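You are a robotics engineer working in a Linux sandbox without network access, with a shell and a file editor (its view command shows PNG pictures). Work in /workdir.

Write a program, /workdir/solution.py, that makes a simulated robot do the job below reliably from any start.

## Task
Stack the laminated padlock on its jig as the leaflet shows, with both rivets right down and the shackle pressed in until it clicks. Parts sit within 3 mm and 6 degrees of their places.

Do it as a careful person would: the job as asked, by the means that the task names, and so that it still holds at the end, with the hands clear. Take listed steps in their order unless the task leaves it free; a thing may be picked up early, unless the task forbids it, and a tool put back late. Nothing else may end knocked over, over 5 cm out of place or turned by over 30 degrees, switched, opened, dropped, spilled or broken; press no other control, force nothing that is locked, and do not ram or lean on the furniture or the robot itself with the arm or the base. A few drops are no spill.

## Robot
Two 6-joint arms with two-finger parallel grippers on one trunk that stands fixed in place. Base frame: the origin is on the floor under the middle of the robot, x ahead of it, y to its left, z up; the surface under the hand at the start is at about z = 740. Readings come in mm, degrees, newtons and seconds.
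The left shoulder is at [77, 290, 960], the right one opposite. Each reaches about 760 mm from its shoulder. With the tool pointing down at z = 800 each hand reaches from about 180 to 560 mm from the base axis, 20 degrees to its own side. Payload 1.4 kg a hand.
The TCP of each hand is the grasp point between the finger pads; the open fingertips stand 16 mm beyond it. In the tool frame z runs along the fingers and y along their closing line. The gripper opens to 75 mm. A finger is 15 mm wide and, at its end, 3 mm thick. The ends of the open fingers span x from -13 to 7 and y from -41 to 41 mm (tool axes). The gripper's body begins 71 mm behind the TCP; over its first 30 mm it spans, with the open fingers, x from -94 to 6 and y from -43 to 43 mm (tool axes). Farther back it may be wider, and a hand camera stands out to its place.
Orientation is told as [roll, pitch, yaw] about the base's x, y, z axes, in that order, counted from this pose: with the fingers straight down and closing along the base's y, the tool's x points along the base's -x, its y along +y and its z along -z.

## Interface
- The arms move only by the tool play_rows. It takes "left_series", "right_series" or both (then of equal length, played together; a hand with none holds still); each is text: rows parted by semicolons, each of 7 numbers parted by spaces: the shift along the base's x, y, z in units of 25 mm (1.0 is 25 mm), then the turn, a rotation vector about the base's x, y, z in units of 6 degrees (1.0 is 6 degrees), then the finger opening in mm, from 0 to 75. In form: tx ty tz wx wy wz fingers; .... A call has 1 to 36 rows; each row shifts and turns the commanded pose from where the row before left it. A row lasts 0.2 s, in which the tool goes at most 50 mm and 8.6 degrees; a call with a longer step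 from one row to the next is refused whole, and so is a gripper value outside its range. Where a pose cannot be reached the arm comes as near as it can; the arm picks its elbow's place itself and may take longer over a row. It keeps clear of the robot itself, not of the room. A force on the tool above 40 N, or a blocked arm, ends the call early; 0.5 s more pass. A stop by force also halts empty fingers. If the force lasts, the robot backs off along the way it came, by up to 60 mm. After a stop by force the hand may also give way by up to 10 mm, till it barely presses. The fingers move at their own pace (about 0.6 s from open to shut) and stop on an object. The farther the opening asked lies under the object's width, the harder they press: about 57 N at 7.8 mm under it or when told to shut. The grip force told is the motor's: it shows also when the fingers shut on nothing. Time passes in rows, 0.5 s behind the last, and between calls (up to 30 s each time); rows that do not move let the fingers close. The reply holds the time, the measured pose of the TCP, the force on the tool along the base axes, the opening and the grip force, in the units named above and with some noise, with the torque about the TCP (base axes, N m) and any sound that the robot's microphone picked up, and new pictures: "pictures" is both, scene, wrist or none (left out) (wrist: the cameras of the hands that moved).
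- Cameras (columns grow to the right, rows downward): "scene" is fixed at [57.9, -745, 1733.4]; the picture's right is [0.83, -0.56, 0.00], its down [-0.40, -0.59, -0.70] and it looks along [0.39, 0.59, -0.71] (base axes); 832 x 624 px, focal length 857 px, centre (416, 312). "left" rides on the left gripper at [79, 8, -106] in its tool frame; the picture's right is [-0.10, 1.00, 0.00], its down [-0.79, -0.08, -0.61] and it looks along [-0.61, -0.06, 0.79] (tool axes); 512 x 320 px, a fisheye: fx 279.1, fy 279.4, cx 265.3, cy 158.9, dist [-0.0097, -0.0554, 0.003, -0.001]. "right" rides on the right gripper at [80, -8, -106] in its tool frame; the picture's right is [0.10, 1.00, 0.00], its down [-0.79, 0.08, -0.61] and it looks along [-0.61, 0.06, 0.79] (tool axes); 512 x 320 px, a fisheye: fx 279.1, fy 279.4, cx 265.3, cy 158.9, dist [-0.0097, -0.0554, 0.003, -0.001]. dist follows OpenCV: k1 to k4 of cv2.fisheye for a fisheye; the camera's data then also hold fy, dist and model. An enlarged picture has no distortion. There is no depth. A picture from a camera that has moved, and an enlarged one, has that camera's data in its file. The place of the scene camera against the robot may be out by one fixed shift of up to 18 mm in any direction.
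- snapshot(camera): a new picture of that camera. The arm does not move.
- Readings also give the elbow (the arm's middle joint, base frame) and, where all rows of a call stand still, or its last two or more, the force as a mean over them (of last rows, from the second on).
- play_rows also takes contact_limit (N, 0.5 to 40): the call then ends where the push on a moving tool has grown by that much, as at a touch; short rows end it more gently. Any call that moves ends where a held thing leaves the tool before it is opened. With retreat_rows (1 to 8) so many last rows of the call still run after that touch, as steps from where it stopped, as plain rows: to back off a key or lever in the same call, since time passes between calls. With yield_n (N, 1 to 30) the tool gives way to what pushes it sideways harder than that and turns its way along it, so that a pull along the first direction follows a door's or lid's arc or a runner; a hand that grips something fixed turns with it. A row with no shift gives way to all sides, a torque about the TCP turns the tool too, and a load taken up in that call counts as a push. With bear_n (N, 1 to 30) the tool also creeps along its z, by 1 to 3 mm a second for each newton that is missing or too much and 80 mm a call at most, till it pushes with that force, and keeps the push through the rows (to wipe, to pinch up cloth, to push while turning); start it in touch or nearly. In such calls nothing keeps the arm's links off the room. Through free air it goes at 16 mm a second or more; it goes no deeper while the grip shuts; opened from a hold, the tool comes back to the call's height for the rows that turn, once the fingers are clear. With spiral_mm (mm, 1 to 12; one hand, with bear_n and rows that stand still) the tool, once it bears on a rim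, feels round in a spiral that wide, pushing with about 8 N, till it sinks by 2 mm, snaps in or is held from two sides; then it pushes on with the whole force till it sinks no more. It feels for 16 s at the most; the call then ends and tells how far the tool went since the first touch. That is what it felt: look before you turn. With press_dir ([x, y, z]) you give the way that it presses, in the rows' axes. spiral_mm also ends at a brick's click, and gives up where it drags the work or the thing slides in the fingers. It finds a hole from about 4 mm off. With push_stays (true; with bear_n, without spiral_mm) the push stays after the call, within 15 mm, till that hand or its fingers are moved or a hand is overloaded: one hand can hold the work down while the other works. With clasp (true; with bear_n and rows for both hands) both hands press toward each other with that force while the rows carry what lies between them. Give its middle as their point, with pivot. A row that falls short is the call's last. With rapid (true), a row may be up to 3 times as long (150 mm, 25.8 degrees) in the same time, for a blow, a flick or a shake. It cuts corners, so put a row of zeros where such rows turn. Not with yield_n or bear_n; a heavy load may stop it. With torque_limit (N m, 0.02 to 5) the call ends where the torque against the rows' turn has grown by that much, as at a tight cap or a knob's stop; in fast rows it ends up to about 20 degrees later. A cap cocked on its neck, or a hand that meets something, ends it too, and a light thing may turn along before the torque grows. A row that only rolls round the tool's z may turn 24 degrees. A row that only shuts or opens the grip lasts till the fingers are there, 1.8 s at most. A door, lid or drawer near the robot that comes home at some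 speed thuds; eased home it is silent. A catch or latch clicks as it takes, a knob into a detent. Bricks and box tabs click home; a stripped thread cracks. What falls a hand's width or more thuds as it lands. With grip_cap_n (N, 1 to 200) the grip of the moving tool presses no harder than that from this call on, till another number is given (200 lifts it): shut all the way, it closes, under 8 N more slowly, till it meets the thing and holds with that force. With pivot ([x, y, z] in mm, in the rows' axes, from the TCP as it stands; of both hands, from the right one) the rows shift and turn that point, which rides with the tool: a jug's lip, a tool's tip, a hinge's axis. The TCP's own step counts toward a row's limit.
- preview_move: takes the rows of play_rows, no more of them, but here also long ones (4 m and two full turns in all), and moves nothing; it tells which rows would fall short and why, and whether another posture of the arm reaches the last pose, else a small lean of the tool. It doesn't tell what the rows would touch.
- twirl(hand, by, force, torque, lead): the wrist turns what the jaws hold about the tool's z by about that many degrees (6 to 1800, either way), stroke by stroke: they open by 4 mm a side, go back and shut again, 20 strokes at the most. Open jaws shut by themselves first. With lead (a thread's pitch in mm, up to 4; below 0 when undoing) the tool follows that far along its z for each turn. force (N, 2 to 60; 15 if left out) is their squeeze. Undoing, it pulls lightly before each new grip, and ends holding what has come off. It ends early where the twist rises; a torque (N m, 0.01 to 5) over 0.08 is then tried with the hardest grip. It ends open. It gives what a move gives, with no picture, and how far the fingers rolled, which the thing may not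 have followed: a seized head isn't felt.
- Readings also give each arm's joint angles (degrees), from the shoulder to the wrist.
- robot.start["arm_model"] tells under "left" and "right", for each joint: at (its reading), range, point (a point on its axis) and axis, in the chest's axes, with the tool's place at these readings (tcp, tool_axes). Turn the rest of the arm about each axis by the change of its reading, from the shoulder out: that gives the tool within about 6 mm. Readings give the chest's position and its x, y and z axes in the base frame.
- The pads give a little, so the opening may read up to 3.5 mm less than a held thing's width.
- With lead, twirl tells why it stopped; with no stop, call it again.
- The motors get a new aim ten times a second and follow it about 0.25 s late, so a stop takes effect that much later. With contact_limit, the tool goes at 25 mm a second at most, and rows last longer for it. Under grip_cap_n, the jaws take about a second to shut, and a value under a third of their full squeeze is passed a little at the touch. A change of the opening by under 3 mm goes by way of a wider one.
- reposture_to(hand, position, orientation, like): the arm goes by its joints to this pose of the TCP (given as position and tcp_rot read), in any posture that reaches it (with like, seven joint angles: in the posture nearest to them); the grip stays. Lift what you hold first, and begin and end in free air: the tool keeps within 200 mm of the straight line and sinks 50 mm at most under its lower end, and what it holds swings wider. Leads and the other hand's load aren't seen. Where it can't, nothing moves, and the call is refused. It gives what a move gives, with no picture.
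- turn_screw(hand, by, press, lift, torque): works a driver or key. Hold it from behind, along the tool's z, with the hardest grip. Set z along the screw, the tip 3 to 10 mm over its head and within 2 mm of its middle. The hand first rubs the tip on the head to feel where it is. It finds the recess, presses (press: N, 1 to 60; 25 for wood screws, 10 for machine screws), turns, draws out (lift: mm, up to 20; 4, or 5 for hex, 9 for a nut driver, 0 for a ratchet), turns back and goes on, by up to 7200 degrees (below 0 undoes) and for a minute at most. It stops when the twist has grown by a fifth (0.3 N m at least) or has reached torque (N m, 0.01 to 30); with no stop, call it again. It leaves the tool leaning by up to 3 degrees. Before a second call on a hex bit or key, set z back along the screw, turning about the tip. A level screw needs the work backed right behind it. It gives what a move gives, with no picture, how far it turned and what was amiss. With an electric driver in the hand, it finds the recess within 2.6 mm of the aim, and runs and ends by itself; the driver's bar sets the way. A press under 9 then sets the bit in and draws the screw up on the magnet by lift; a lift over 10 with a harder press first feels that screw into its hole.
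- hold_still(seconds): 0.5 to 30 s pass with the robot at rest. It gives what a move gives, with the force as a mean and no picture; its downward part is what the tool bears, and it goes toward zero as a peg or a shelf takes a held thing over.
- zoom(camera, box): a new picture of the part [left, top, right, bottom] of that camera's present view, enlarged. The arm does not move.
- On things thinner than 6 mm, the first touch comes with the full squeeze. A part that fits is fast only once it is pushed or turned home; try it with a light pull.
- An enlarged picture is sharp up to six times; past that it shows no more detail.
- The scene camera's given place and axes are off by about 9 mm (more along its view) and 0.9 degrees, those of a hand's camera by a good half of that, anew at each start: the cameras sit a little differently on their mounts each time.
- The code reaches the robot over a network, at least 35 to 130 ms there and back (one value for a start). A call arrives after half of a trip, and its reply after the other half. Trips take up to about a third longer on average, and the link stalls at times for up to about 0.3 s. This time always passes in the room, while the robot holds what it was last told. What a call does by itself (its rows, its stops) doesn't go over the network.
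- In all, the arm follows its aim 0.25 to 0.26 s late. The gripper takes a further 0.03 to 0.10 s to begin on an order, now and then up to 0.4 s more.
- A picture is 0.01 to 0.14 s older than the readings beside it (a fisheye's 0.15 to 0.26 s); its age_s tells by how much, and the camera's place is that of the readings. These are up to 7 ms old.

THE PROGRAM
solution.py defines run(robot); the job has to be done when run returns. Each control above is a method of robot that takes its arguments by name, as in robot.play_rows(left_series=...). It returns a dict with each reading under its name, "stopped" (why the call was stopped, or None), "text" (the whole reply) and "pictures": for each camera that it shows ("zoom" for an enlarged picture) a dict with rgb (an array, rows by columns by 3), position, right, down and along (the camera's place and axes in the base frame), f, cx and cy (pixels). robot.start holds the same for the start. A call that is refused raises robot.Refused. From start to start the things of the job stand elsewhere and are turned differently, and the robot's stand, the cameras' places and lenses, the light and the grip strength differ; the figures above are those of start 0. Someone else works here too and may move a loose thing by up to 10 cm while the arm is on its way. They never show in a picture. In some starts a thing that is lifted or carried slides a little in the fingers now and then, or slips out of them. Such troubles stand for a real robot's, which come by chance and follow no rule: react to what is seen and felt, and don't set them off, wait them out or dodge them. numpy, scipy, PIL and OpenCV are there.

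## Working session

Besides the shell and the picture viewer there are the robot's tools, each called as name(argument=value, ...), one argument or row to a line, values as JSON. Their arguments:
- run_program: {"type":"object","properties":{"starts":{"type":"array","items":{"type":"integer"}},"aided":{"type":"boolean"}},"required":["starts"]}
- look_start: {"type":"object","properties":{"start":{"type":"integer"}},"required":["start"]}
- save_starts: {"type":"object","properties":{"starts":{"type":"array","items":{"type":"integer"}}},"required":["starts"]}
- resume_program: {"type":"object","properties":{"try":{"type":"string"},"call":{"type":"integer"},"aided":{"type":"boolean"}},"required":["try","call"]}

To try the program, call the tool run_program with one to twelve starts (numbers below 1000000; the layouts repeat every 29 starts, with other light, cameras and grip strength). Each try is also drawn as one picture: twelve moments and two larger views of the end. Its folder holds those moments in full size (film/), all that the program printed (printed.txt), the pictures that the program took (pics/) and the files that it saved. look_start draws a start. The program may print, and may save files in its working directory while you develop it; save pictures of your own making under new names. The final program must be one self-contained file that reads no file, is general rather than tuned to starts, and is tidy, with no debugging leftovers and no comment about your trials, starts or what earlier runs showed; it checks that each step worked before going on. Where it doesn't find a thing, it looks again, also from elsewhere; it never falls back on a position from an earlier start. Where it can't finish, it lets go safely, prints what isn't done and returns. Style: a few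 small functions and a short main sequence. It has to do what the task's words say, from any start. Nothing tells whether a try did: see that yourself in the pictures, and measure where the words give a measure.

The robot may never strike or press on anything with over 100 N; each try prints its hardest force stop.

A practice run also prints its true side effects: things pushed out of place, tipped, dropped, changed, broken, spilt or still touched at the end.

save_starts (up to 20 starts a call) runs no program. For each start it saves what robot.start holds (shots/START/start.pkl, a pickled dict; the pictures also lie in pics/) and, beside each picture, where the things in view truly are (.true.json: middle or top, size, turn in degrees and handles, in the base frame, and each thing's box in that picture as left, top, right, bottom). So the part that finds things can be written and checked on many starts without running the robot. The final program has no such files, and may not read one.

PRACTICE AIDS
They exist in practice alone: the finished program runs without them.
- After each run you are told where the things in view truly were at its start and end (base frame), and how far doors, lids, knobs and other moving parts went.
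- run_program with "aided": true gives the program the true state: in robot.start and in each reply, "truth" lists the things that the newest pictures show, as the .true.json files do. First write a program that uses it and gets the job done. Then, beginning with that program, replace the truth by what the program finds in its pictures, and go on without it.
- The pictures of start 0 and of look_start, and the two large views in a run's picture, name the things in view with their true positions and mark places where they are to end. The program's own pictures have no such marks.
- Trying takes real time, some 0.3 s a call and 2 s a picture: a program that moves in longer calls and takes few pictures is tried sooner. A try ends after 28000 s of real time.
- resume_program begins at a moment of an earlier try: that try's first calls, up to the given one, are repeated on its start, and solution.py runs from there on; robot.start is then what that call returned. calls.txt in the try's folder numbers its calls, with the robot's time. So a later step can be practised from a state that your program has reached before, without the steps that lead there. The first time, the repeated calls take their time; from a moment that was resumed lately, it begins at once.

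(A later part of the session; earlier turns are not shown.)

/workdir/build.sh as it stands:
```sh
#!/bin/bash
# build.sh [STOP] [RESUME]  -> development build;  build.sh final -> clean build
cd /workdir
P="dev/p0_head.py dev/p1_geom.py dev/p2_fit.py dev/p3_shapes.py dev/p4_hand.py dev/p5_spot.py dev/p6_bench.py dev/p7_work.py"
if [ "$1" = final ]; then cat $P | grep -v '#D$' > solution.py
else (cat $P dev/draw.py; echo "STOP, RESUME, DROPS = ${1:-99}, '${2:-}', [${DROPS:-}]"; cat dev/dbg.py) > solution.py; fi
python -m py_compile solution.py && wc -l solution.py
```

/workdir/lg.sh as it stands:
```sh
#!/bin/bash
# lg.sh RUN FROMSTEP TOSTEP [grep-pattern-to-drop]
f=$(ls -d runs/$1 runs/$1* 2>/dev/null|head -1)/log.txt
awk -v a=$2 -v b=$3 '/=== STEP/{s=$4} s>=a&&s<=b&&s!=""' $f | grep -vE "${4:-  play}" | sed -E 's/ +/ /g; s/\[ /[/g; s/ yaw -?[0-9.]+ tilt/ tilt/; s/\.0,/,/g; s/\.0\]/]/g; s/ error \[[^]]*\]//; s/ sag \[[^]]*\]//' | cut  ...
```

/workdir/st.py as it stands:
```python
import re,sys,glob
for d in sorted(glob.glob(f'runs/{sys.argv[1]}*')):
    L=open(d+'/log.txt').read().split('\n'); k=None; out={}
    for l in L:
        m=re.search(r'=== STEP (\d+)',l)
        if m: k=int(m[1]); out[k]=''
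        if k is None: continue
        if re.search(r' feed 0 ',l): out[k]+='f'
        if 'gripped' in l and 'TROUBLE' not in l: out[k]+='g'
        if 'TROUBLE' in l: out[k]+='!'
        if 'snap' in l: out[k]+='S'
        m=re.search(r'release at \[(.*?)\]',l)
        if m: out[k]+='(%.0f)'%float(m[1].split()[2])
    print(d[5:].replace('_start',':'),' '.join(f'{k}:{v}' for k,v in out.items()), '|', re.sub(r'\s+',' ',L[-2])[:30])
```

run_program(
  starts=[113,116,122,123,124,125,126,127,128],
  aided=true,
)

```text
start 113: the program ran to its end; ended at 579 s after 480 calls; force stops 0; side effects: none; picture: runs/038_start113/film.png
truly, at the start (base frame, mm): keyhole plate middle [462.0, 70.0, 760.0], turned -90.0 degrees; core plate middle [462.0, 166.0, 760.0], turned -90.0 degrees; core plate middle [590.0, 70.0, 760.0], turned -90.0 degrees; core plate middle [530.0, 170.0, 760.0], turned -92.0 degrees; latch plate middle [590.0, 166.0, 760.0], turned -90.0 degrees; shackle plate middle [529.0, 75.0, 760.0], turned -95.0 degrees; lock cylinder middle [513.0, -164.0, 758.0], turned -83.0 degrees; locking bar middle [489.0, -209.0, 750.0], turned -94.0 degrees; rivet middle [476.0, -255.0, 765.0], turned -90.0 degrees; rivet middle [524.0, -255.0, 765.0], turned -90.0 degrees; shackle middle [562.0, -184.0, 780.0], turned -90.0 degrees; lock case middle [458.0, -384.0, 761.0], turned -86.0 degrees; dead bolt middle [536.0, -374.0, 757.0], turned -90.0 degrees
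truly, at the end (base frame, mm): keyhole plate middle [506.0, -47.0, 758.0], turned -90.0 degrees; core plate middle [506.0, -47.0, 763.0], turned -90.0 degrees; core plate middle [506.0, -47.0, 773.0], turned -90.0 degrees; core plate middle [506.0, -47.0, 768.0], turned -90.0 degrees; latch plate middle [506.0, -47.0, 778.0], turned -90.0 degrees; shackle plate middle [506.0, -47.0, 784.0], turned -90.0 degrees; rivet middle [497.0, -22.0, 773.0], turned -90.0 degrees; rivet middle [516.0, -72.0, 773.0], turned -90.0 degrees; shackle middle [506.0, -47.0, 793.0], turned -90.0 degrees; lock case middle [458.0, -384.0, 761.0], turned -86.0 degrees; dead bolt middle [536.0, -374.0, 757.0], turned -90.0 degrees; bolt keep middle [536.0, -458.0, 758.0], turned -90.0 degrees; cover plate middle [608.0, -384.0, 759.0], turned -90.0 degrees

start 116: the program ran to its end; ended at 516 s after 444 calls; force stops 0; side effects: none; picture: runs/038_start116/film.png
truly, at the start (base frame, mm): keyhole plate middle [462.0, 70.0, 760.0], turned -90.0 degrees; core plate middle [462.0, 166.0, 760.0], turned -90.0 degrees; core plate middle [590.0, 70.0, 760.0], turned -90.0 degrees; core plate middle [526.0, 166.0, 760.0], turned -90.0 degrees; latch plate middle [590.0, 166.0, 760.0], turned -90.0 degrees; shackle plate middle [526.0, 70.0, 760.0], turned -90.0 degrees; lock cylinder middle [521.0, -189.0, 758.0], turned -115.0 degrees; locking bar middle [478.0, -208.0, 760.0], turned -86.0 degrees; rivet middle [476.0, -255.0, 765.0], turned -90.0 degrees; rivet middle [524.0, -255.0, 765.0], turned -90.0 degrees; shackle middle [562.0, -184.0, 780.0], turned -90.0 degrees; lock case middle [458.0, -384.0, 761.0], turned -86.0 degrees; dead bolt middle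 [536.0, -374.0, 757.0], turned -90.0 degrees; cover plate middle [608.0, -384.0, 759.0], turned -90.0 degrees; bolt keep middle [536.0, -458.0, 758.0], turned -90.0 degrees
truly, at the end (base frame, mm): keyhole plate middle [506.0, -47.0, 758.0], turned -90.0 degrees; core plate middle [506.0, -47.0, 763.0], turned -90.0 degrees; core plate middle [506.0, -47.0, 773.0], turned -90.0 degrees; core plate middle [506.0, -47.0, 768.0], turned -90.0 degrees; latch plate middle [506.0, -47.0, 778.0], turned -90.0 degrees; shackle plate middle [506.0, -47.0, 784.0], turned -90.0 degrees; rivet middle [497.0, -22.0, 773.0], turned -89.0 degrees; rivet middle [516.0, -72.0, 773.0], turned -89.0 degrees; shackle middle [506.0, -48.0, 793.0], turned -90.0 degrees; lock case middle [458.0, -384.0, 761.0], turned -86.0 degrees; dead bolt middle [536.0, -374.0, 757.0], turned -90.0 degrees; bolt keep middle [536.0, -458.0, 758.0], turned -90.0 degrees; cover plate middle [608.0, -384.0, 759.0], turned -90.0 degrees

start 122: the program ran to its end; ended at 535 s after 458 calls; force stops 0; side effects: none; picture: runs/038_start122/film.png
truly, at the start (base frame, mm): keyhole plate middle [464.0, 85.0, 760.0], turned -94.0 degrees; core plate middle [462.0, 166.0, 760.0], turned -90.0 degrees; core plate middle [590.0, 70.0, 760.0], turned -90.0 degrees; core plate middle [526.0, 166.0, 760.0], turned -90.0 degrees; latch plate middle [590.0, 166.0, 760.0], turned -90.0 degrees; shackle plate middle [525.0, 86.0, 760.0], turned -92.0 degrees; lock cylinder middle [531.0, -191.0, 758.0], turned -119.0 degrees; locking bar middle [574.0, -247.0, 750.0], turned -95.0 degrees; rivet middle [476.0, -255.0, 765.0], turned -90.0 degrees; rivet middle [524.0, -255.0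, 765.0], turned -90.0 degrees; shackle middle [562.0, -184.0, 780.0], turned -90.0 degrees; lock case middle [458.0, -384.0, 761.0], turned -86.0 degrees; dead bolt middle [536.0, -374.0, 757.0], turned -90.0 degrees; cover plate middle [608.0, -384.0, 759.0], turned -90.0 degrees; bolt keep middle [536.0, -458.0, 758.0], turned -90.0 degrees
truly, at the end (base frame, mm): keyhole plate middle [506.0, -47.0, 758.0], turned -90.0 degrees; core plate middle [506.0, -47.0, 763.0], turned -91.0 degrees; core plate middle [506.0, -47.0, 773.0], turned -91.0 degrees; core plate middle [506.0, -47.0, 768.0], turned -91.0 degrees; latch plate middle [506.0, -47.0, 778.0], turned -91.0 degrees; shackle plate middle [506.0, -48.0, 784.0], turned -90.0 degrees; rivet middle [497.0, -22.0, 773.0], turned -90.0 degrees; rivet middle [515.0, -72.0, 773.0], turned -89.0 degrees; shackle middle [506.0, -48.0, 793.0], turned -91.0 degrees; lock case middle [458.0, -384.0, 761.0], turned -86.0 degrees; dead bolt middle [536.0, -374.0, 757.0], turned -90.0 degrees; bolt keep middle [536.0, -458.0, 758.0], turned -90.0 degrees; cover plate middle [608.0, -384.0, 759.0], turned -90.0 degrees

start 123: the program ran to its end; ended at 549 s after 449 calls; force stops 0; side effects: none; picture: runs/038_start123/film.png
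truly, at the start (base frame, mm): keyhole plate middle [462.0, 81.0, 760.0], turned -94.0 degrees; core plate middle [462.0, 166.0, 760.0], turned -90.0 degrees; core plate middle [587.0, 79.0, 760.0], turned -90.0 degrees; core plate middle [523.0, 165.0, 760.0], turned -90.0 degrees; latch plate middle [590.0, 166.0, 760.0], turned -90.0 degrees; shackle plate middle [526.0, 70.0, 760.0], turned -90.0 degrees; lock cylinder middle [517.0, -212.0, 758.0], turned -68.0 degrees; locking bar middle [564.0, -245.0, 750.0], turned -125.0 degrees; rivet middle [476.0, -255.0, 765.0], turned -90.0 degrees; rivet middle [524.0, -255.0, 765.0], turned -90.0 degrees; shackle middle [562.0, -184.0, 780.0], turned -90.0 degrees; lock case middle [458.0, -384.0, 761.0], turned -86.0 degrees; dead bolt middle [536.0, -374.0, 757.0], turned -90.0 degrees; cover plate middle [608.0, -384.0, 759.0], turned -90.0 degrees; bolt keep middle [536.0, -458.0, 758.0], turned -90.0 degrees
truly, at the end (base frame, mm): keyhole plate middle [506.0, -47.0, 758.0], turned -90.0 degrees; core plate middle [506.0, -48.0, 768.0], turned -90.0 degrees; core plate middle [506.0, -48.0, 763.0], turned -90.0 degrees; core plate middle [506.0, -47.0, 773.0], turned -90.0 degrees; latch plate middle [506.0, -47.0, 778.0], turned -89.0 degrees; shackle plate middle [506.0, -48.0, 784.0], turned -90.0 degrees; lock cylinder middle [506.0, -47.0, 771.0], turned -65.0 degrees; rivet middle [497.0, -22.0, 773.0], turned -90.0 degrees; rivet middle [516.0, -72.0, 773.0], turned -90.0 degrees; shackle middle [506.0, -48.0, 793.0], turned -90.0 degrees; lock case middle [458.0, -384.0, 761.0], turned -86.0 degrees; dead bolt middle [536.0, -374.0, 757.0], turned -90.0 degrees; bolt keep middle [536.0, -458.0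, 758.0], turned -90.0 degrees; cover plate middle [608.0, -384.0, 759.0], turned -90.0 degrees

start 124: the program ran to its end; ended at 522 s after 458 calls; force stops 0; side effects: none; picture: runs/038_start124/film.png
truly, at the start (base frame, mm): keyhole plate middle [462.0, 70.0, 760.0], turned -90.0 degrees; core plate middle [462.0, 166.0, 760.0], turned -90.0 degrees; core plate middle [590.0, 70.0, 760.0], turned -90.0 degrees; core plate middle [526.0, 166.0, 760.0], turned -90.0 degrees; latch plate middle [590.0, 166.0, 760.0], turned -90.0 degrees; shackle plate middle [526.0, 70.0, 760.0], turned -90.0 degrees; lock cylinder middle [516.0, -198.0, 758.0], turned -110.0 degrees; locking bar middle [473.0, -164.0, 750.0], turned -83.0 degrees; rivet middle [476.0, -255.0, 765.0], turned -90.0 degrees; rivet middle [524.0, -255.0, 765.0], turned -90.0 degrees; shackle middle [562.0, -184.0, 780.0], turned -90.0 degrees; lock case middle [458.0, -384.0, 761.0], turned -86.0 degrees; dead bolt middle [536.0, -374.0, 757.0], turned -90.0 degrees; cover plate middle [608.0, -384.0, 759.0], turned -90.0 degrees; bolt keep middle [536.0, -458.0, 758.0], turned -90.0 degrees
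truly, at the end (base frame, mm): keyhole plate middle [506.0, -47.0, 758.0], turned -90.0 degrees; core plate middle [506.0, -47.0, 763.0], turned -90.0 degrees; core plate middle [506.0, -47.0, 773.0], turned -90.0 degrees; core plate middle [506.0, -47.0, 768.0], turned -90.0 degrees; latch plate middle [506.0, -47.0, 778.0], turned -90.0 degrees; shackle plate middle [506.0, -47.0, 784.0], turned -90.0 degrees; lock cylinder middle [506.0, -47.0, 771.0], turned -111.0 degrees; locking bar middle [506.0, -47.0, 778.0], turned -90.0 degrees; rivet middle [497.0, -22.0, 773.0], turned -91.0 degrees; rivet middle [516.0, -72.0, 773.0], turned -90.0 degrees; shackle middle [506.0, -48.0, 793.0], turned -90.0 degrees; lock case middle [458.0, -384.0, 761.0], turned -86.0 degrees; dead bolt middle [536.0, -374.0, 757.0], turned -90.0 degrees; bolt keep middle [536.0, -458.0, 758.0], turned -90.0 degrees; cover plate middle [608.0, -384.0, 759.0], turned -90.0 degrees

start 125: the program ran to its end; ended at 539 s after 424 calls; force stops 0; side effects: none; picture: runs/038_start125/film.png
truly, at the start (base frame, mm): keyhole plate middle [463.0, 64.0, 760.0], turned -87.0 degrees; core plate middle [462.0, 166.0, 760.0], turned -90.0 degrees; core plate middle [589.0, 65.0, 760.0], turned -84.0 degrees; core plate middle [526.0, 166.0, 760.0], turned -90.0 degrees; latch plate middle [589.0, 149.0, 760.0], turned -89.0 degrees; shackle plate middle [526.0, 70.0, 760.0], turned -90.0 degrees; lock cylinder middle [520.0, -188.0, 758.0], turned -98.0 degrees; locking bar middle [481.0, -188.0, 755.0], turned -88.0 degrees; rivet middle [476.0, -255.0, 765.0], turned -90.0 degrees; rivet middle [524.0, -255.0, 765.0], turned -90.0 degrees; shackle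 middle [562.0, -184.0, 780.0], turned -90.0 degrees; lock case middle [458.0, -384.0, 761.0], turned -86.0 degrees
truly, at the end (base frame, mm): keyhole plate middle [506.0, -47.0, 758.0], turned -90.0 degrees; core plate middle [506.0, -47.0, 763.0], turned -90.0 degrees; core plate middle [506.0, -47.0, 773.0], turned -90.0 degrees; core plate middle [506.0, -47.0, 768.0], turned -90.0 degrees; latch plate middle [506.0, -47.0, 778.0], turned -90.0 degrees; shackle plate middle [506.0, -48.0, 784.0], turned -90.0 degrees; rivet middle [497.0, -23.0, 773.0], turned -80.0 degrees; rivet middle [516.0, -73.0, 773.0], turned -80.0 degrees; shackle middle [506.0, -48.0, 793.0], turned -90.0 degrees; lock case middle [458.0, -384.0, 761.0], turned -86.0 degrees; dead bolt middle [536.0, -374.0, 757.0], turned -90.0 degrees; bolt keep middle [536.0, -458.0, 758.0], turned -90.0 degrees; cover plate middle [608.0, -384.0, 759.0], turned -90.0 degrees

start 126: the program ran to its end; ended at 781 s after 611 calls; force stops 0; side effects: none; picture: runs/038_start126/film.png
truly, at the start (base frame, mm): keyhole plate middle [462.0, 70.0, 760.0], turned -90.0 degrees; core plate middle [462.0, 166.0, 760.0], turned -90.0 degrees; core plate middle [590.0, 70.0, 760.0], turned -90.0 degrees; core plate middle [523.0, 164.0, 760.0], turned -84.0 degrees; latch plate middle [590.0, 166.0, 760.0], turned -90.0 degrees; shackle plate middle [526.0, 70.0, 760.0], turned -90.0 degrees; lock cylinder middle [516.0, -168.0, 758.0], turned -61.0 degrees; locking bar middle [476.0, -207.0, 760.0], turned -90.0 degrees; rivet middle [476.0, -255.0, 765.0], turned -90.0 degrees; rivet middle [524.0, -255.0, 765.0], turned -90.0 degrees; shackle middle [562.0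, -184.0, 780.0], turned -90.0 degrees; lock case middle [458.0, -384.0, 761.0], turned -86.0 degrees; dead bolt middle [536.0, -374.0, 757.0], turned -90.0 degrees
truly, at the end (base frame, mm): keyhole plate middle [506.0, -47.0, 758.0], turned -90.0 degrees; core plate middle [506.0, -47.0, 763.0], turned -90.0 degrees; core plate middle [506.0, -47.0, 773.0], turned -90.0 degrees; core plate middle [506.0, -47.0, 768.0], turned -90.0 degrees; latch plate middle [506.0, -47.0, 778.0], turned -90.0 degrees; shackle plate middle [506.0, -47.0, 784.0], turned -90.0 degrees; locking bar middle [506.0, -47.0, 778.0], turned -91.0 degrees; rivet middle [496.0, -22.0, 773.0], turned -92.0 degrees; rivet middle [515.0, -72.0, 773.0], turned -91.0 degrees; shackle middle [506.0, -47.0, 793.0], turned 91.0 degrees; lock case middle [458.0, -384.0, 761.0], turned -86.0 degrees; dead bolt middle [536.0, -374.0, 757.0], turned -90.0 degrees; bolt keep middle [536.0, -458.0, 758.0], turned -90.0 degrees; cover plate middle [608.0, -384.0, 759.0], turned -90.0 degrees
Trying again: the latch plate is not seen where it was.
Trying again: stopped in row 10 (right hand): the held thing left the tool; the commanded pose is now the measured one.

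start 127: the program ran to its end; ended at 618 s after 513 calls; force stops 0; side effects: none; picture: runs/038_start127/film.png
truly, at the start (base frame, mm): keyhole plate middle [461.0, 61.0, 760.0], turned -93.0 degrees; core plate middle [464.0, 153.0, 760.0], turned -86.0 degrees; core plate middle [590.0, 70.0, 760.0], turned -90.0 degrees; core plate middle [525.0, 162.0, 760.0], turned -87.0 degrees; latch plate middle [587.0, 155.0, 760.0], turned -90.0 degrees; shackle plate middle [526.0, 70.0, 760.0], turned -90.0 degrees; lock cylinder middle [514.0, -159.0, 758.0], turned -91.0 degrees; locking bar middle [521.0, -207.0, 750.0], turned -84.0 degrees; rivet middle [476.0, -255.0, 765.0], turned -90.0 degrees; rivet middle [524.0, -255.0, 765.0], turned -90.0 degrees; shackle middle [562.0, -184.0, 780.0], turned -90.0 degrees; lock case middle [458.0, -384.0, 761.0], turned -86.0 degrees; dead bolt middle [536.0, -374.0, 757.0], turned -90.0 degrees; cover plate middle [608.0, -384.0, 759.0], turned -90.0 degrees; bolt keep middle [536.0, -458.0, 758.0], turned -90.0 degrees
truly, at the end (base frame, mm): keyhole plate middle [506.0, -47.0, 758.0], turned -90.0 degrees; core plate middle [506.0, -47.0, 763.0], turned -90.0 degrees; core plate middle [506.0, -47.0, 773.0], turned -90.0 degrees; core plate middle [506.0, -47.0, 768.0], turned -90.0 degrees; latch plate middle [506.0, -47.0, 778.0], turned -90.0 degrees; shackle plate middle [506.0, -47.0, 784.0], turned -90.0 degrees; lock cylinder middle [506.0, -47.0, 771.0], turned -86.0 degrees; locking bar middle [506.0, -46.0, 778.0], turned -89.0 degrees; rivet middle [496.0, -22.0, 773.0], turned -90.0 degrees; rivet middle [515.0, -72.0, 773.0], turned -92.0 degrees; shackle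 middle [506.0, -47.0, 793.0], turned -90.0 degrees; lock case middle [458.0, -384.0, 761.0], turned -86.0 degrees; dead bolt middle [536.0, -374.0, 757.0], turned -90.0 degrees; bolt keep middle [536.0, -458.0, 758.0], turned -90.0 degrees; cover plate middle [608.0, -384.0, 759.0], turned -90.0 degrees

start 128: the program ran to its end; ended at 552 s after 462 calls; force stops 0; side effects: none; picture: runs/038_start128/film.png
truly, at the start (base frame, mm): keyhole plate middle [462.0, 70.0, 760.0], turned -90.0 degrees; core plate middle [462.0, 166.0, 760.0], turned -90.0 degrees; core plate middle [590.0, 75.0, 760.0], turned -86.0 degrees; core plate middle [526.0, 166.0, 760.0], turned -90.0 degrees; latch plate middle [590.0, 166.0, 760.0], turned -90.0 degrees; shackle plate middle [526.0, 80.0, 760.0], turned -88.0 degrees; lock cylinder middle [490.0, -169.0, 758.0], turned -72.0 degrees; locking bar middle [490.0, -207.0, 750.0], turned -90.0 degrees; rivet middle [476.0, -255.0, 765.0], turned -90.0 degrees; rivet middle [524.0, -255.0, 765.0], turned -90.0 degrees; shackle middle [562.0, -184.0, 780.0], turned -90.0 degrees; lock case middle [458.0, -384.0, 761.0], turned -86.0 degrees; dead bolt middle [536.0, -374.0, 757.0], turned -90.0 degrees; cover plate middle [608.0, -384.0, 759.0], turned -90.0 degrees; bolt keep middle [536.0, -458.0, 758.0], turned -90.0 degrees
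truly, at the end (base frame, mm): keyhole plate middle [506.0, -47.0, 758.0], turned -90.0 degrees; core plate middle [506.0, -47.0, 763.0], turned -90.0 degrees; core plate middle [506.0, -47.0, 773.0], turned -90.0 degrees; core plate middle [506.0, -47.0, 768.0], turned -90.0 degrees; latch plate middle [506.0, -47.0, 778.0], turned -90.0 degrees; shackle plate middle [506.0, -47.0, 784.0], turned -90.0 degrees; lock cylinder middle [506.0, -47.0, 771.0], turned -76.0 degrees; locking bar middle [506.0, -47.0, 778.0], turned -90.0 degrees; rivet middle [497.0, -22.0, 773.0], turned -89.0 degrees; rivet middle [515.0, -72.0, 773.0], turned -91.0 degrees; shackle middle [506.0, -47.0, 793.0], turned -91.0 degrees; lock case middle [458.0, -384.0, 761.0], turned -86.0 degrees; dead bolt middle [536.0, -374.0, 757.0], turned -90.0 degrees; bolt keep middle [536.0, -458.0, 758.0], turned -90.0 degrees; cover plate middle [608.0, -384.0, 759.0], turned -90.0 degrees
Trying again: stopped in row 10 (left hand): the held thing left the tool; the commanded pose is now the measured one.
```

```bash
cd /workdir && wc -l solution.py && python st.py 038 && cmp <(cat dev/p[0-7]_*.py | grep -v '#D$') old/v4/solution.py && echo "dev sources == tested clean build"
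```

```text
1593 solution.py
038:113 0:gf(2) 1:gf(1) 2:gf(1) 3:gf(2) 4:gf(0) 5:gf(1) 6:gff(3) 7:gf(0) 8:gf(1) 9:gf(1) 10:gff(0)S | [480] END cpu 124
038:116 0:gf(1) 1:gf(1) 2:gf(1) 3:gf(2) 4:gf(-0) 5:gf(1) 6:gf(0) 7:gf(2) 8:gf(3) 9:gf(3) 10:gff(0)S | [444] END cpu 113
038:122 0:gf(2) 1:gf(2) 2:gf(1) 3:gf(2) 4:gf(3) 5:gf(2) 6:gf(2) 7:gf(1) 8:gf(2) 9:gf(3) 10:gffS(0) | [458] END cpu 111
038:123 0:gf(1) 1:gf(1) 2:gf(1) 3:gf(3) 4:gf(2) 5:gf(2) 6:gff(2) 7:gf(2) 8:gf(0) 9:gf(3) 10:gffS(0) | [449] END cpu 109
038:124 0:gf(1) 1:gf(0) 2:gf(1) 3:gf(0) 4:gf(1) 5:gff(1) 6:gf(1) 7:gf(1) 8:gf(2) 9:gf(3) 10:gff(2)S | [458] END cpu 105
038:125 0:gf(3) 1:gf(1) 2:gf(-0) 3:gf(3) 4:gf(1) 5:gf(-0) 6:gf(2) 7:gf(2) 8:gf(2) 9:gf(2) 10:gffS(0) | [424] END cpu 107
038:126 0:gf(1) 1:gf(3) 2:gf(-1) 3:gf(1) 4:gf(1) 5:!gf(3) 6:gff(2) 7:gf(0) 8:gf(1) 9:gf(3) 10:g!ggffffff(7)S | [611] END cpu 170
038:127 0:gf(4) 1:gf(1) 2:gf(-0) 3:gf(3) 4:gf(3) 5:gf(6) 6:gf(2) 7:gf(3) 8:gf(2) 9:gff(2) 10:gffS(-0) | [513] END cpu 114
038:128 0:gf(-0) 1:gf(0) 2:gf(1) 3:g!gf(0) 4:gf(-0) 5:gff(-0) 6:gf(2) 7:gf(2) 8:gf(1) 9:gf(1) 10:gffS(1) | [462] END cpu 122
dev sources == tested clean build
```

```bash
cd /workdir && python - <<'EOF'
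import glob,cv2,numpy as np
F=sorted(glob.glob('runs/037_start113/pics/*_zoom.png'))
pick=[96,99,101,104,107,111,116,121,127,133,139,145,151,156,160,163,166,168,170,172]
ims=[]
for i in pick:
    im=cv2.resize(cv2.imread(F[i]),(260,220)); cv2.putText(im,f'#{i}',(4,16),0,.55,(0,255,255),1); ims.append(im)
cv2.imwrite('pics/m.png',np.vstack([np.hstack(ims[k:k+5]) for k in range(0,20,5)]))
EOF
cat runs/037_start113/printed.txt; ./lg.sh 038_start113 6 6 "  play| refit| locate| settle" | cut -c1-150 | head -50
```

```text
[245] === STEP 6 cpu 95 t 318.7 207.0
[245] plan locking bar right direct cost 0.1 own lean 20 tool [20.00 -0.00 -3.28] open 33.9 foot 1.2
[248] PIC 96 overlook
[249] PIC 97 locking bar at [-15.33 -162.06 -2.49 0.00 0.01 -4.32] TRUE [489, -209, 750] tilt 0 z [748, 753]
[251] PIC 98 locking bar at [-15.80 -161.99 -1.95 0.61 -0.89 -3.79] TRUE [489, -209, 750] tilt 0 z [748, 753]
[254] PIC 99 locking bar at [-15.85 -162.05 -1.95 0.60 -0.90 -3.71] TRUE [489, -209, 750] tilt 0 z [748, 753]
[255] gripped 21.5 [0.46 -0.38 0.91 0.29 -0.28 0.08]
[257] PIC 100 overlook
[258] PIC 101 locking bar at [-3.49 1.15 53.15 -0.32 1.52 -0.27] TRUE [503, -46, 805] tilt 2 z [802, 807]
[259] feed 0 gap 10.1 [2.79 0.61 -15.10 0.14 -0.72 0.17] lag [-5.88 2.44 -6.95]
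[260] feed 1 gap 10.6 [0.13 -0.61 -15.62 -0.06 -0.12 -0.09] lag [-5.19 3.15 -3.53]
[261] feed 2 gap 10.4 [-2.20 -1.84 -15.44 -0.35 0.37 -0.08] lag [-3.05 4.67 -0.23]
[262] feed 3 gap 6.8 [-1.12 -0.63 -11.84 -0.07 0.38 0.03] lag [-2.67 4.80 -0.83]
[264] PIC 102 locking bar at [-1.00 0.14 34.14 0.11 -3.78 0.07] TRUE [505, -47, 785] tilt 0 z [783, 787]
[264] feed 4 gap 2.9 [0.79 0.05 -7.94 -0.18 3.78 -0.22] lag [-3.68 3.91 -2.38]
[265] feed 5 gap 5.8 [-1.19 0.87 -10.75 0.14 2.48 -0.05] lag [-2.52 3.06 1.71]
[267] PIC 103 locking bar at [0.64 0.51 35.79 -0.26 2.20 -0.04] TRUE [507, -47, 787] tilt 2 z [785, 790]
[267] feed 6 gap 4.6 [-0.85 -0.35 -9.59 0.30 -2.19 -0.12] lag [-1.94 3.51 2.63]
[268] feed 7 gap 1.2 [-1.62 -1.78 -6.18 0.10 -1.60 -0.07] lag [-0.44 5.15 1.42]
[270] PIC 104 locking bar at [1.99 1.00 32.50 -0.01 -1.58 -0.03] TRUE [508, -46, 783] tilt 1 z [781, 786]
[270] feed 8 gap 1.3 [-2.18 -0.87 -6.30 -0.02 1.58 -0.12] lag [0.51 6.18 4.51]
[271] feed 9 gap 1.1 [-2.17 -0.60 -6.11 -0.21 1.67 0.01] lag [1.83 6.45 4.80]
[273] PIC 105 locking bar at [2.02 0.96 32.40 0.21 -1.54 -0.09] TRUE [508, -46, 783] tilt 1 z [781, 786]
[273] feed 10 gap 1.2 [-2.21 -0.83 -6.20 -0.24 1.54 -0.07] lag [3.65 6.36 7.40]
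[274] feed 11 gap 1.2 [-1.87 -1.19 -6.21 -0.53 2.03 -0.05] lag [4.59 7.17 10.40]
[276] PIC 106 locking bar at [1.11 0.36 32.12 0.35 -0.36 -0.07] TRUE [507, -47, 783] tilt 1 z [781, 786]
[276] feed 12 gap 0.9 [-1.32 -0.21 -5.92 -0.36 0.36 -0.08] lag [5.09 6.87 10.52]
[277] feed 13 gap 0.8 [-0.94 -0.70 -5.81 -0.36 0.46 -0.08] lag [6.18 7.60 13.41]
[279] PIC 107 locking bar at [1.11 0.35 32.10 0.49 -0.64 -0.11] TRUE [507, -47, 783] tilt 0 z [781, 786]
[279] feed 14 gap 0.9 [-1.31 -0.20 -5.90 -0.50 0.63 -0.04] lag [7.58 8.41 16.33]
[280] feed 15 gap 0.6 [-0.83 -0.37 -5.59 -0.69 0.93 -0.10] lag [8.50 8.75 19.01]
[282] PIC 108 locking bar at [1.23 0.41 32.02 0.73 -1.01 -0.28] TRUE [508, -47, 783] tilt 0 z [781, 786]
[282] feed 16 gap 0.8 [-1.43 -0.26 -5.82 -0.74 1.00 0.13] lag [9.90 8.94 21.14]
[284] PIC 109 locking bar at [-0.24 -0.70 50.48 -0.31 1.62 -0.48] TRUE [506, -48, 802] tilt 2 z [799, 804]
[285] feed 0 gap 11.2 [-0.27 0.45 -16.24 0.03 -0.41 0.05] lag [-3.22 1.56 -7.22]
[286] feed 1 gap 6.3 [0.07 0.55 -11.35 0.03 -0.21 -0.04] lag [-3.35 1.16 -8.60]
[288] PIC 110 locking bar at [0.38 -0.90 36.15 0.13 0.06 -0.00] TRUE [507, -48, 788] tilt 0 z [785, 790]
[288] feed 2 gap 4.9 [-0.61 1.06 -9.95 -0.13 -0.06 -0.15] lag [-2.95 0.93 -6.22]
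[289] feed 3 gap 3.6 [0.42 -0.07 -8.60 -0.13 -0.06 -0.25] lag [-3.50 1.30 -5.62]
[291] PIC 111 locking bar at [0.90 0.85 35.58 0.27 -0.31 0.05] TRUE [507, -46, 787] tilt 0 z [785, 789]
[291] feed 4 gap 4.4 [-1.09 -0.70 -9.38 -0.28 0.31 -0.20] lag [-2.33 1.84 -2.99]
[292] feed 5 gap 1.0 [0.81 -0.08 -6.03 0.19 0.41 -0.02] lag [-3.56 1.84 -4.79]
[294] PIC 112 locking bar at [-0.24 0.27 32.80 -0.20 -1.61 -0.09] TRUE [506, -47, 784] tilt 1 z [782, 786]
[294] feed 6 gap 1.6 [0.03 -0.09 -6.60 0.17 1.61 -0.06] lag [-3.90 1.84 -1.67]
[295] feed 7 gap 5.2 [-2.32 -1.04 -10.18 -0.20 1.60 0.00] lag [-1.82 2.72 3.25]
[297] PIC 113 locking bar at [0.51 2.45 35.07 0.17 0.13 0.08] TRUE [506, -45, 787] tilt 1 z [784, 789]
[297] feed 8 gap 3.9 [-0.68 -2.29 -8.87 -0.17 -0.14 -0.23] lag [-1.73 3.69 2.73]
[298] feed 9 gap 3.8 [-0.90 -1.63 -8.82 -0.16 -0.24 -0.13] lag [-0.98 4.59 3.28]
[300] PIC 114 locking bar at [-1.43 0.80 32.74 -0.33 -0.98 -0.21] TRUE [505, -46, 783] tilt 1 z [781, 786]
[300] feed 10 gap 1.5 [1.24 -0.60 -6.54 0.31 0.99 0.06] lag [-1.32 4.30 1.06]
```

View /workdir/pics/m.png

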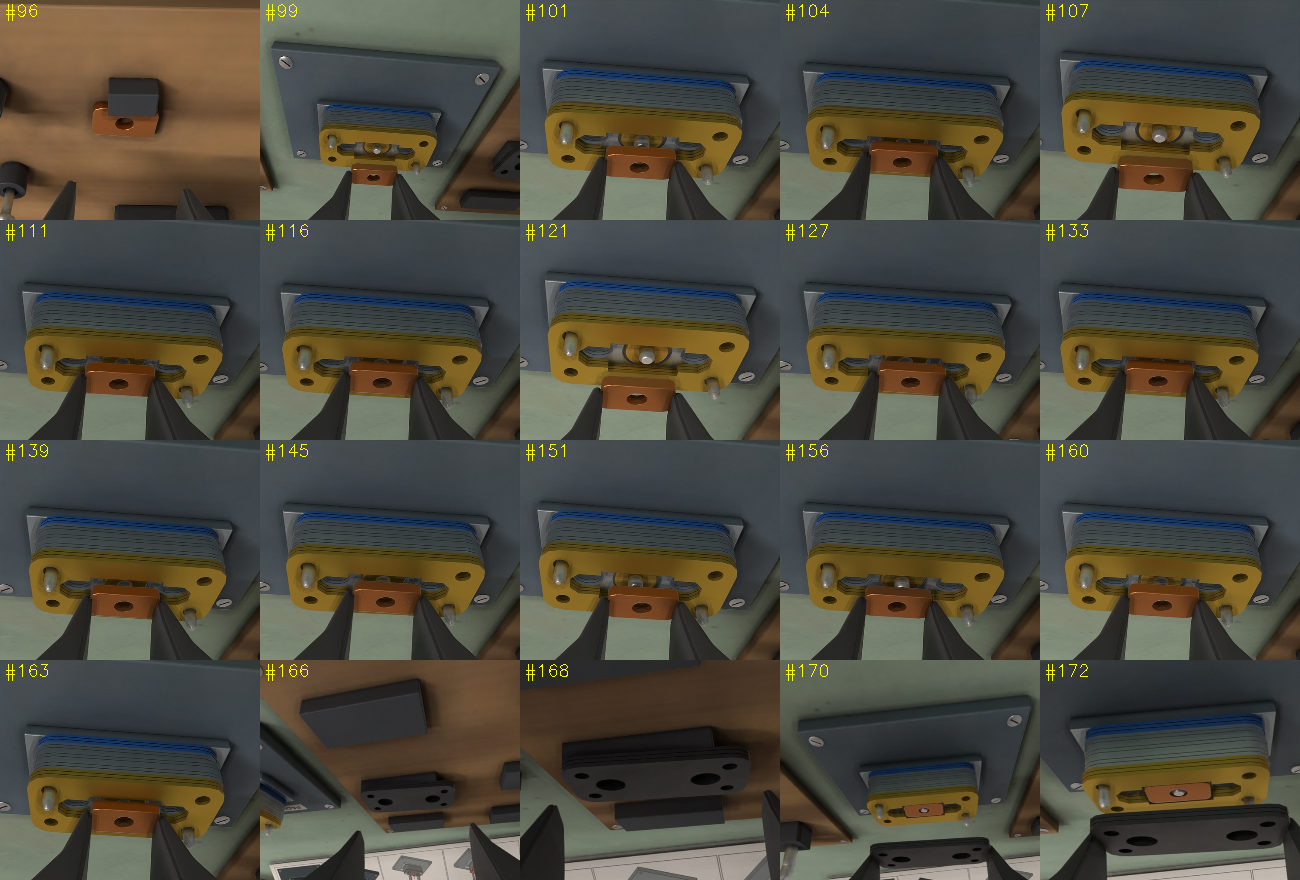

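```bash
cd /workdir && ./build.sh final && cmp solution.py old/v4/solution.py && cmp solution.py runs/037_start110/solution.py && echo "identical to the clean build tested on 110-121"
```

```text
1477 solution.py
identical to the clean build tested on 110-121
```

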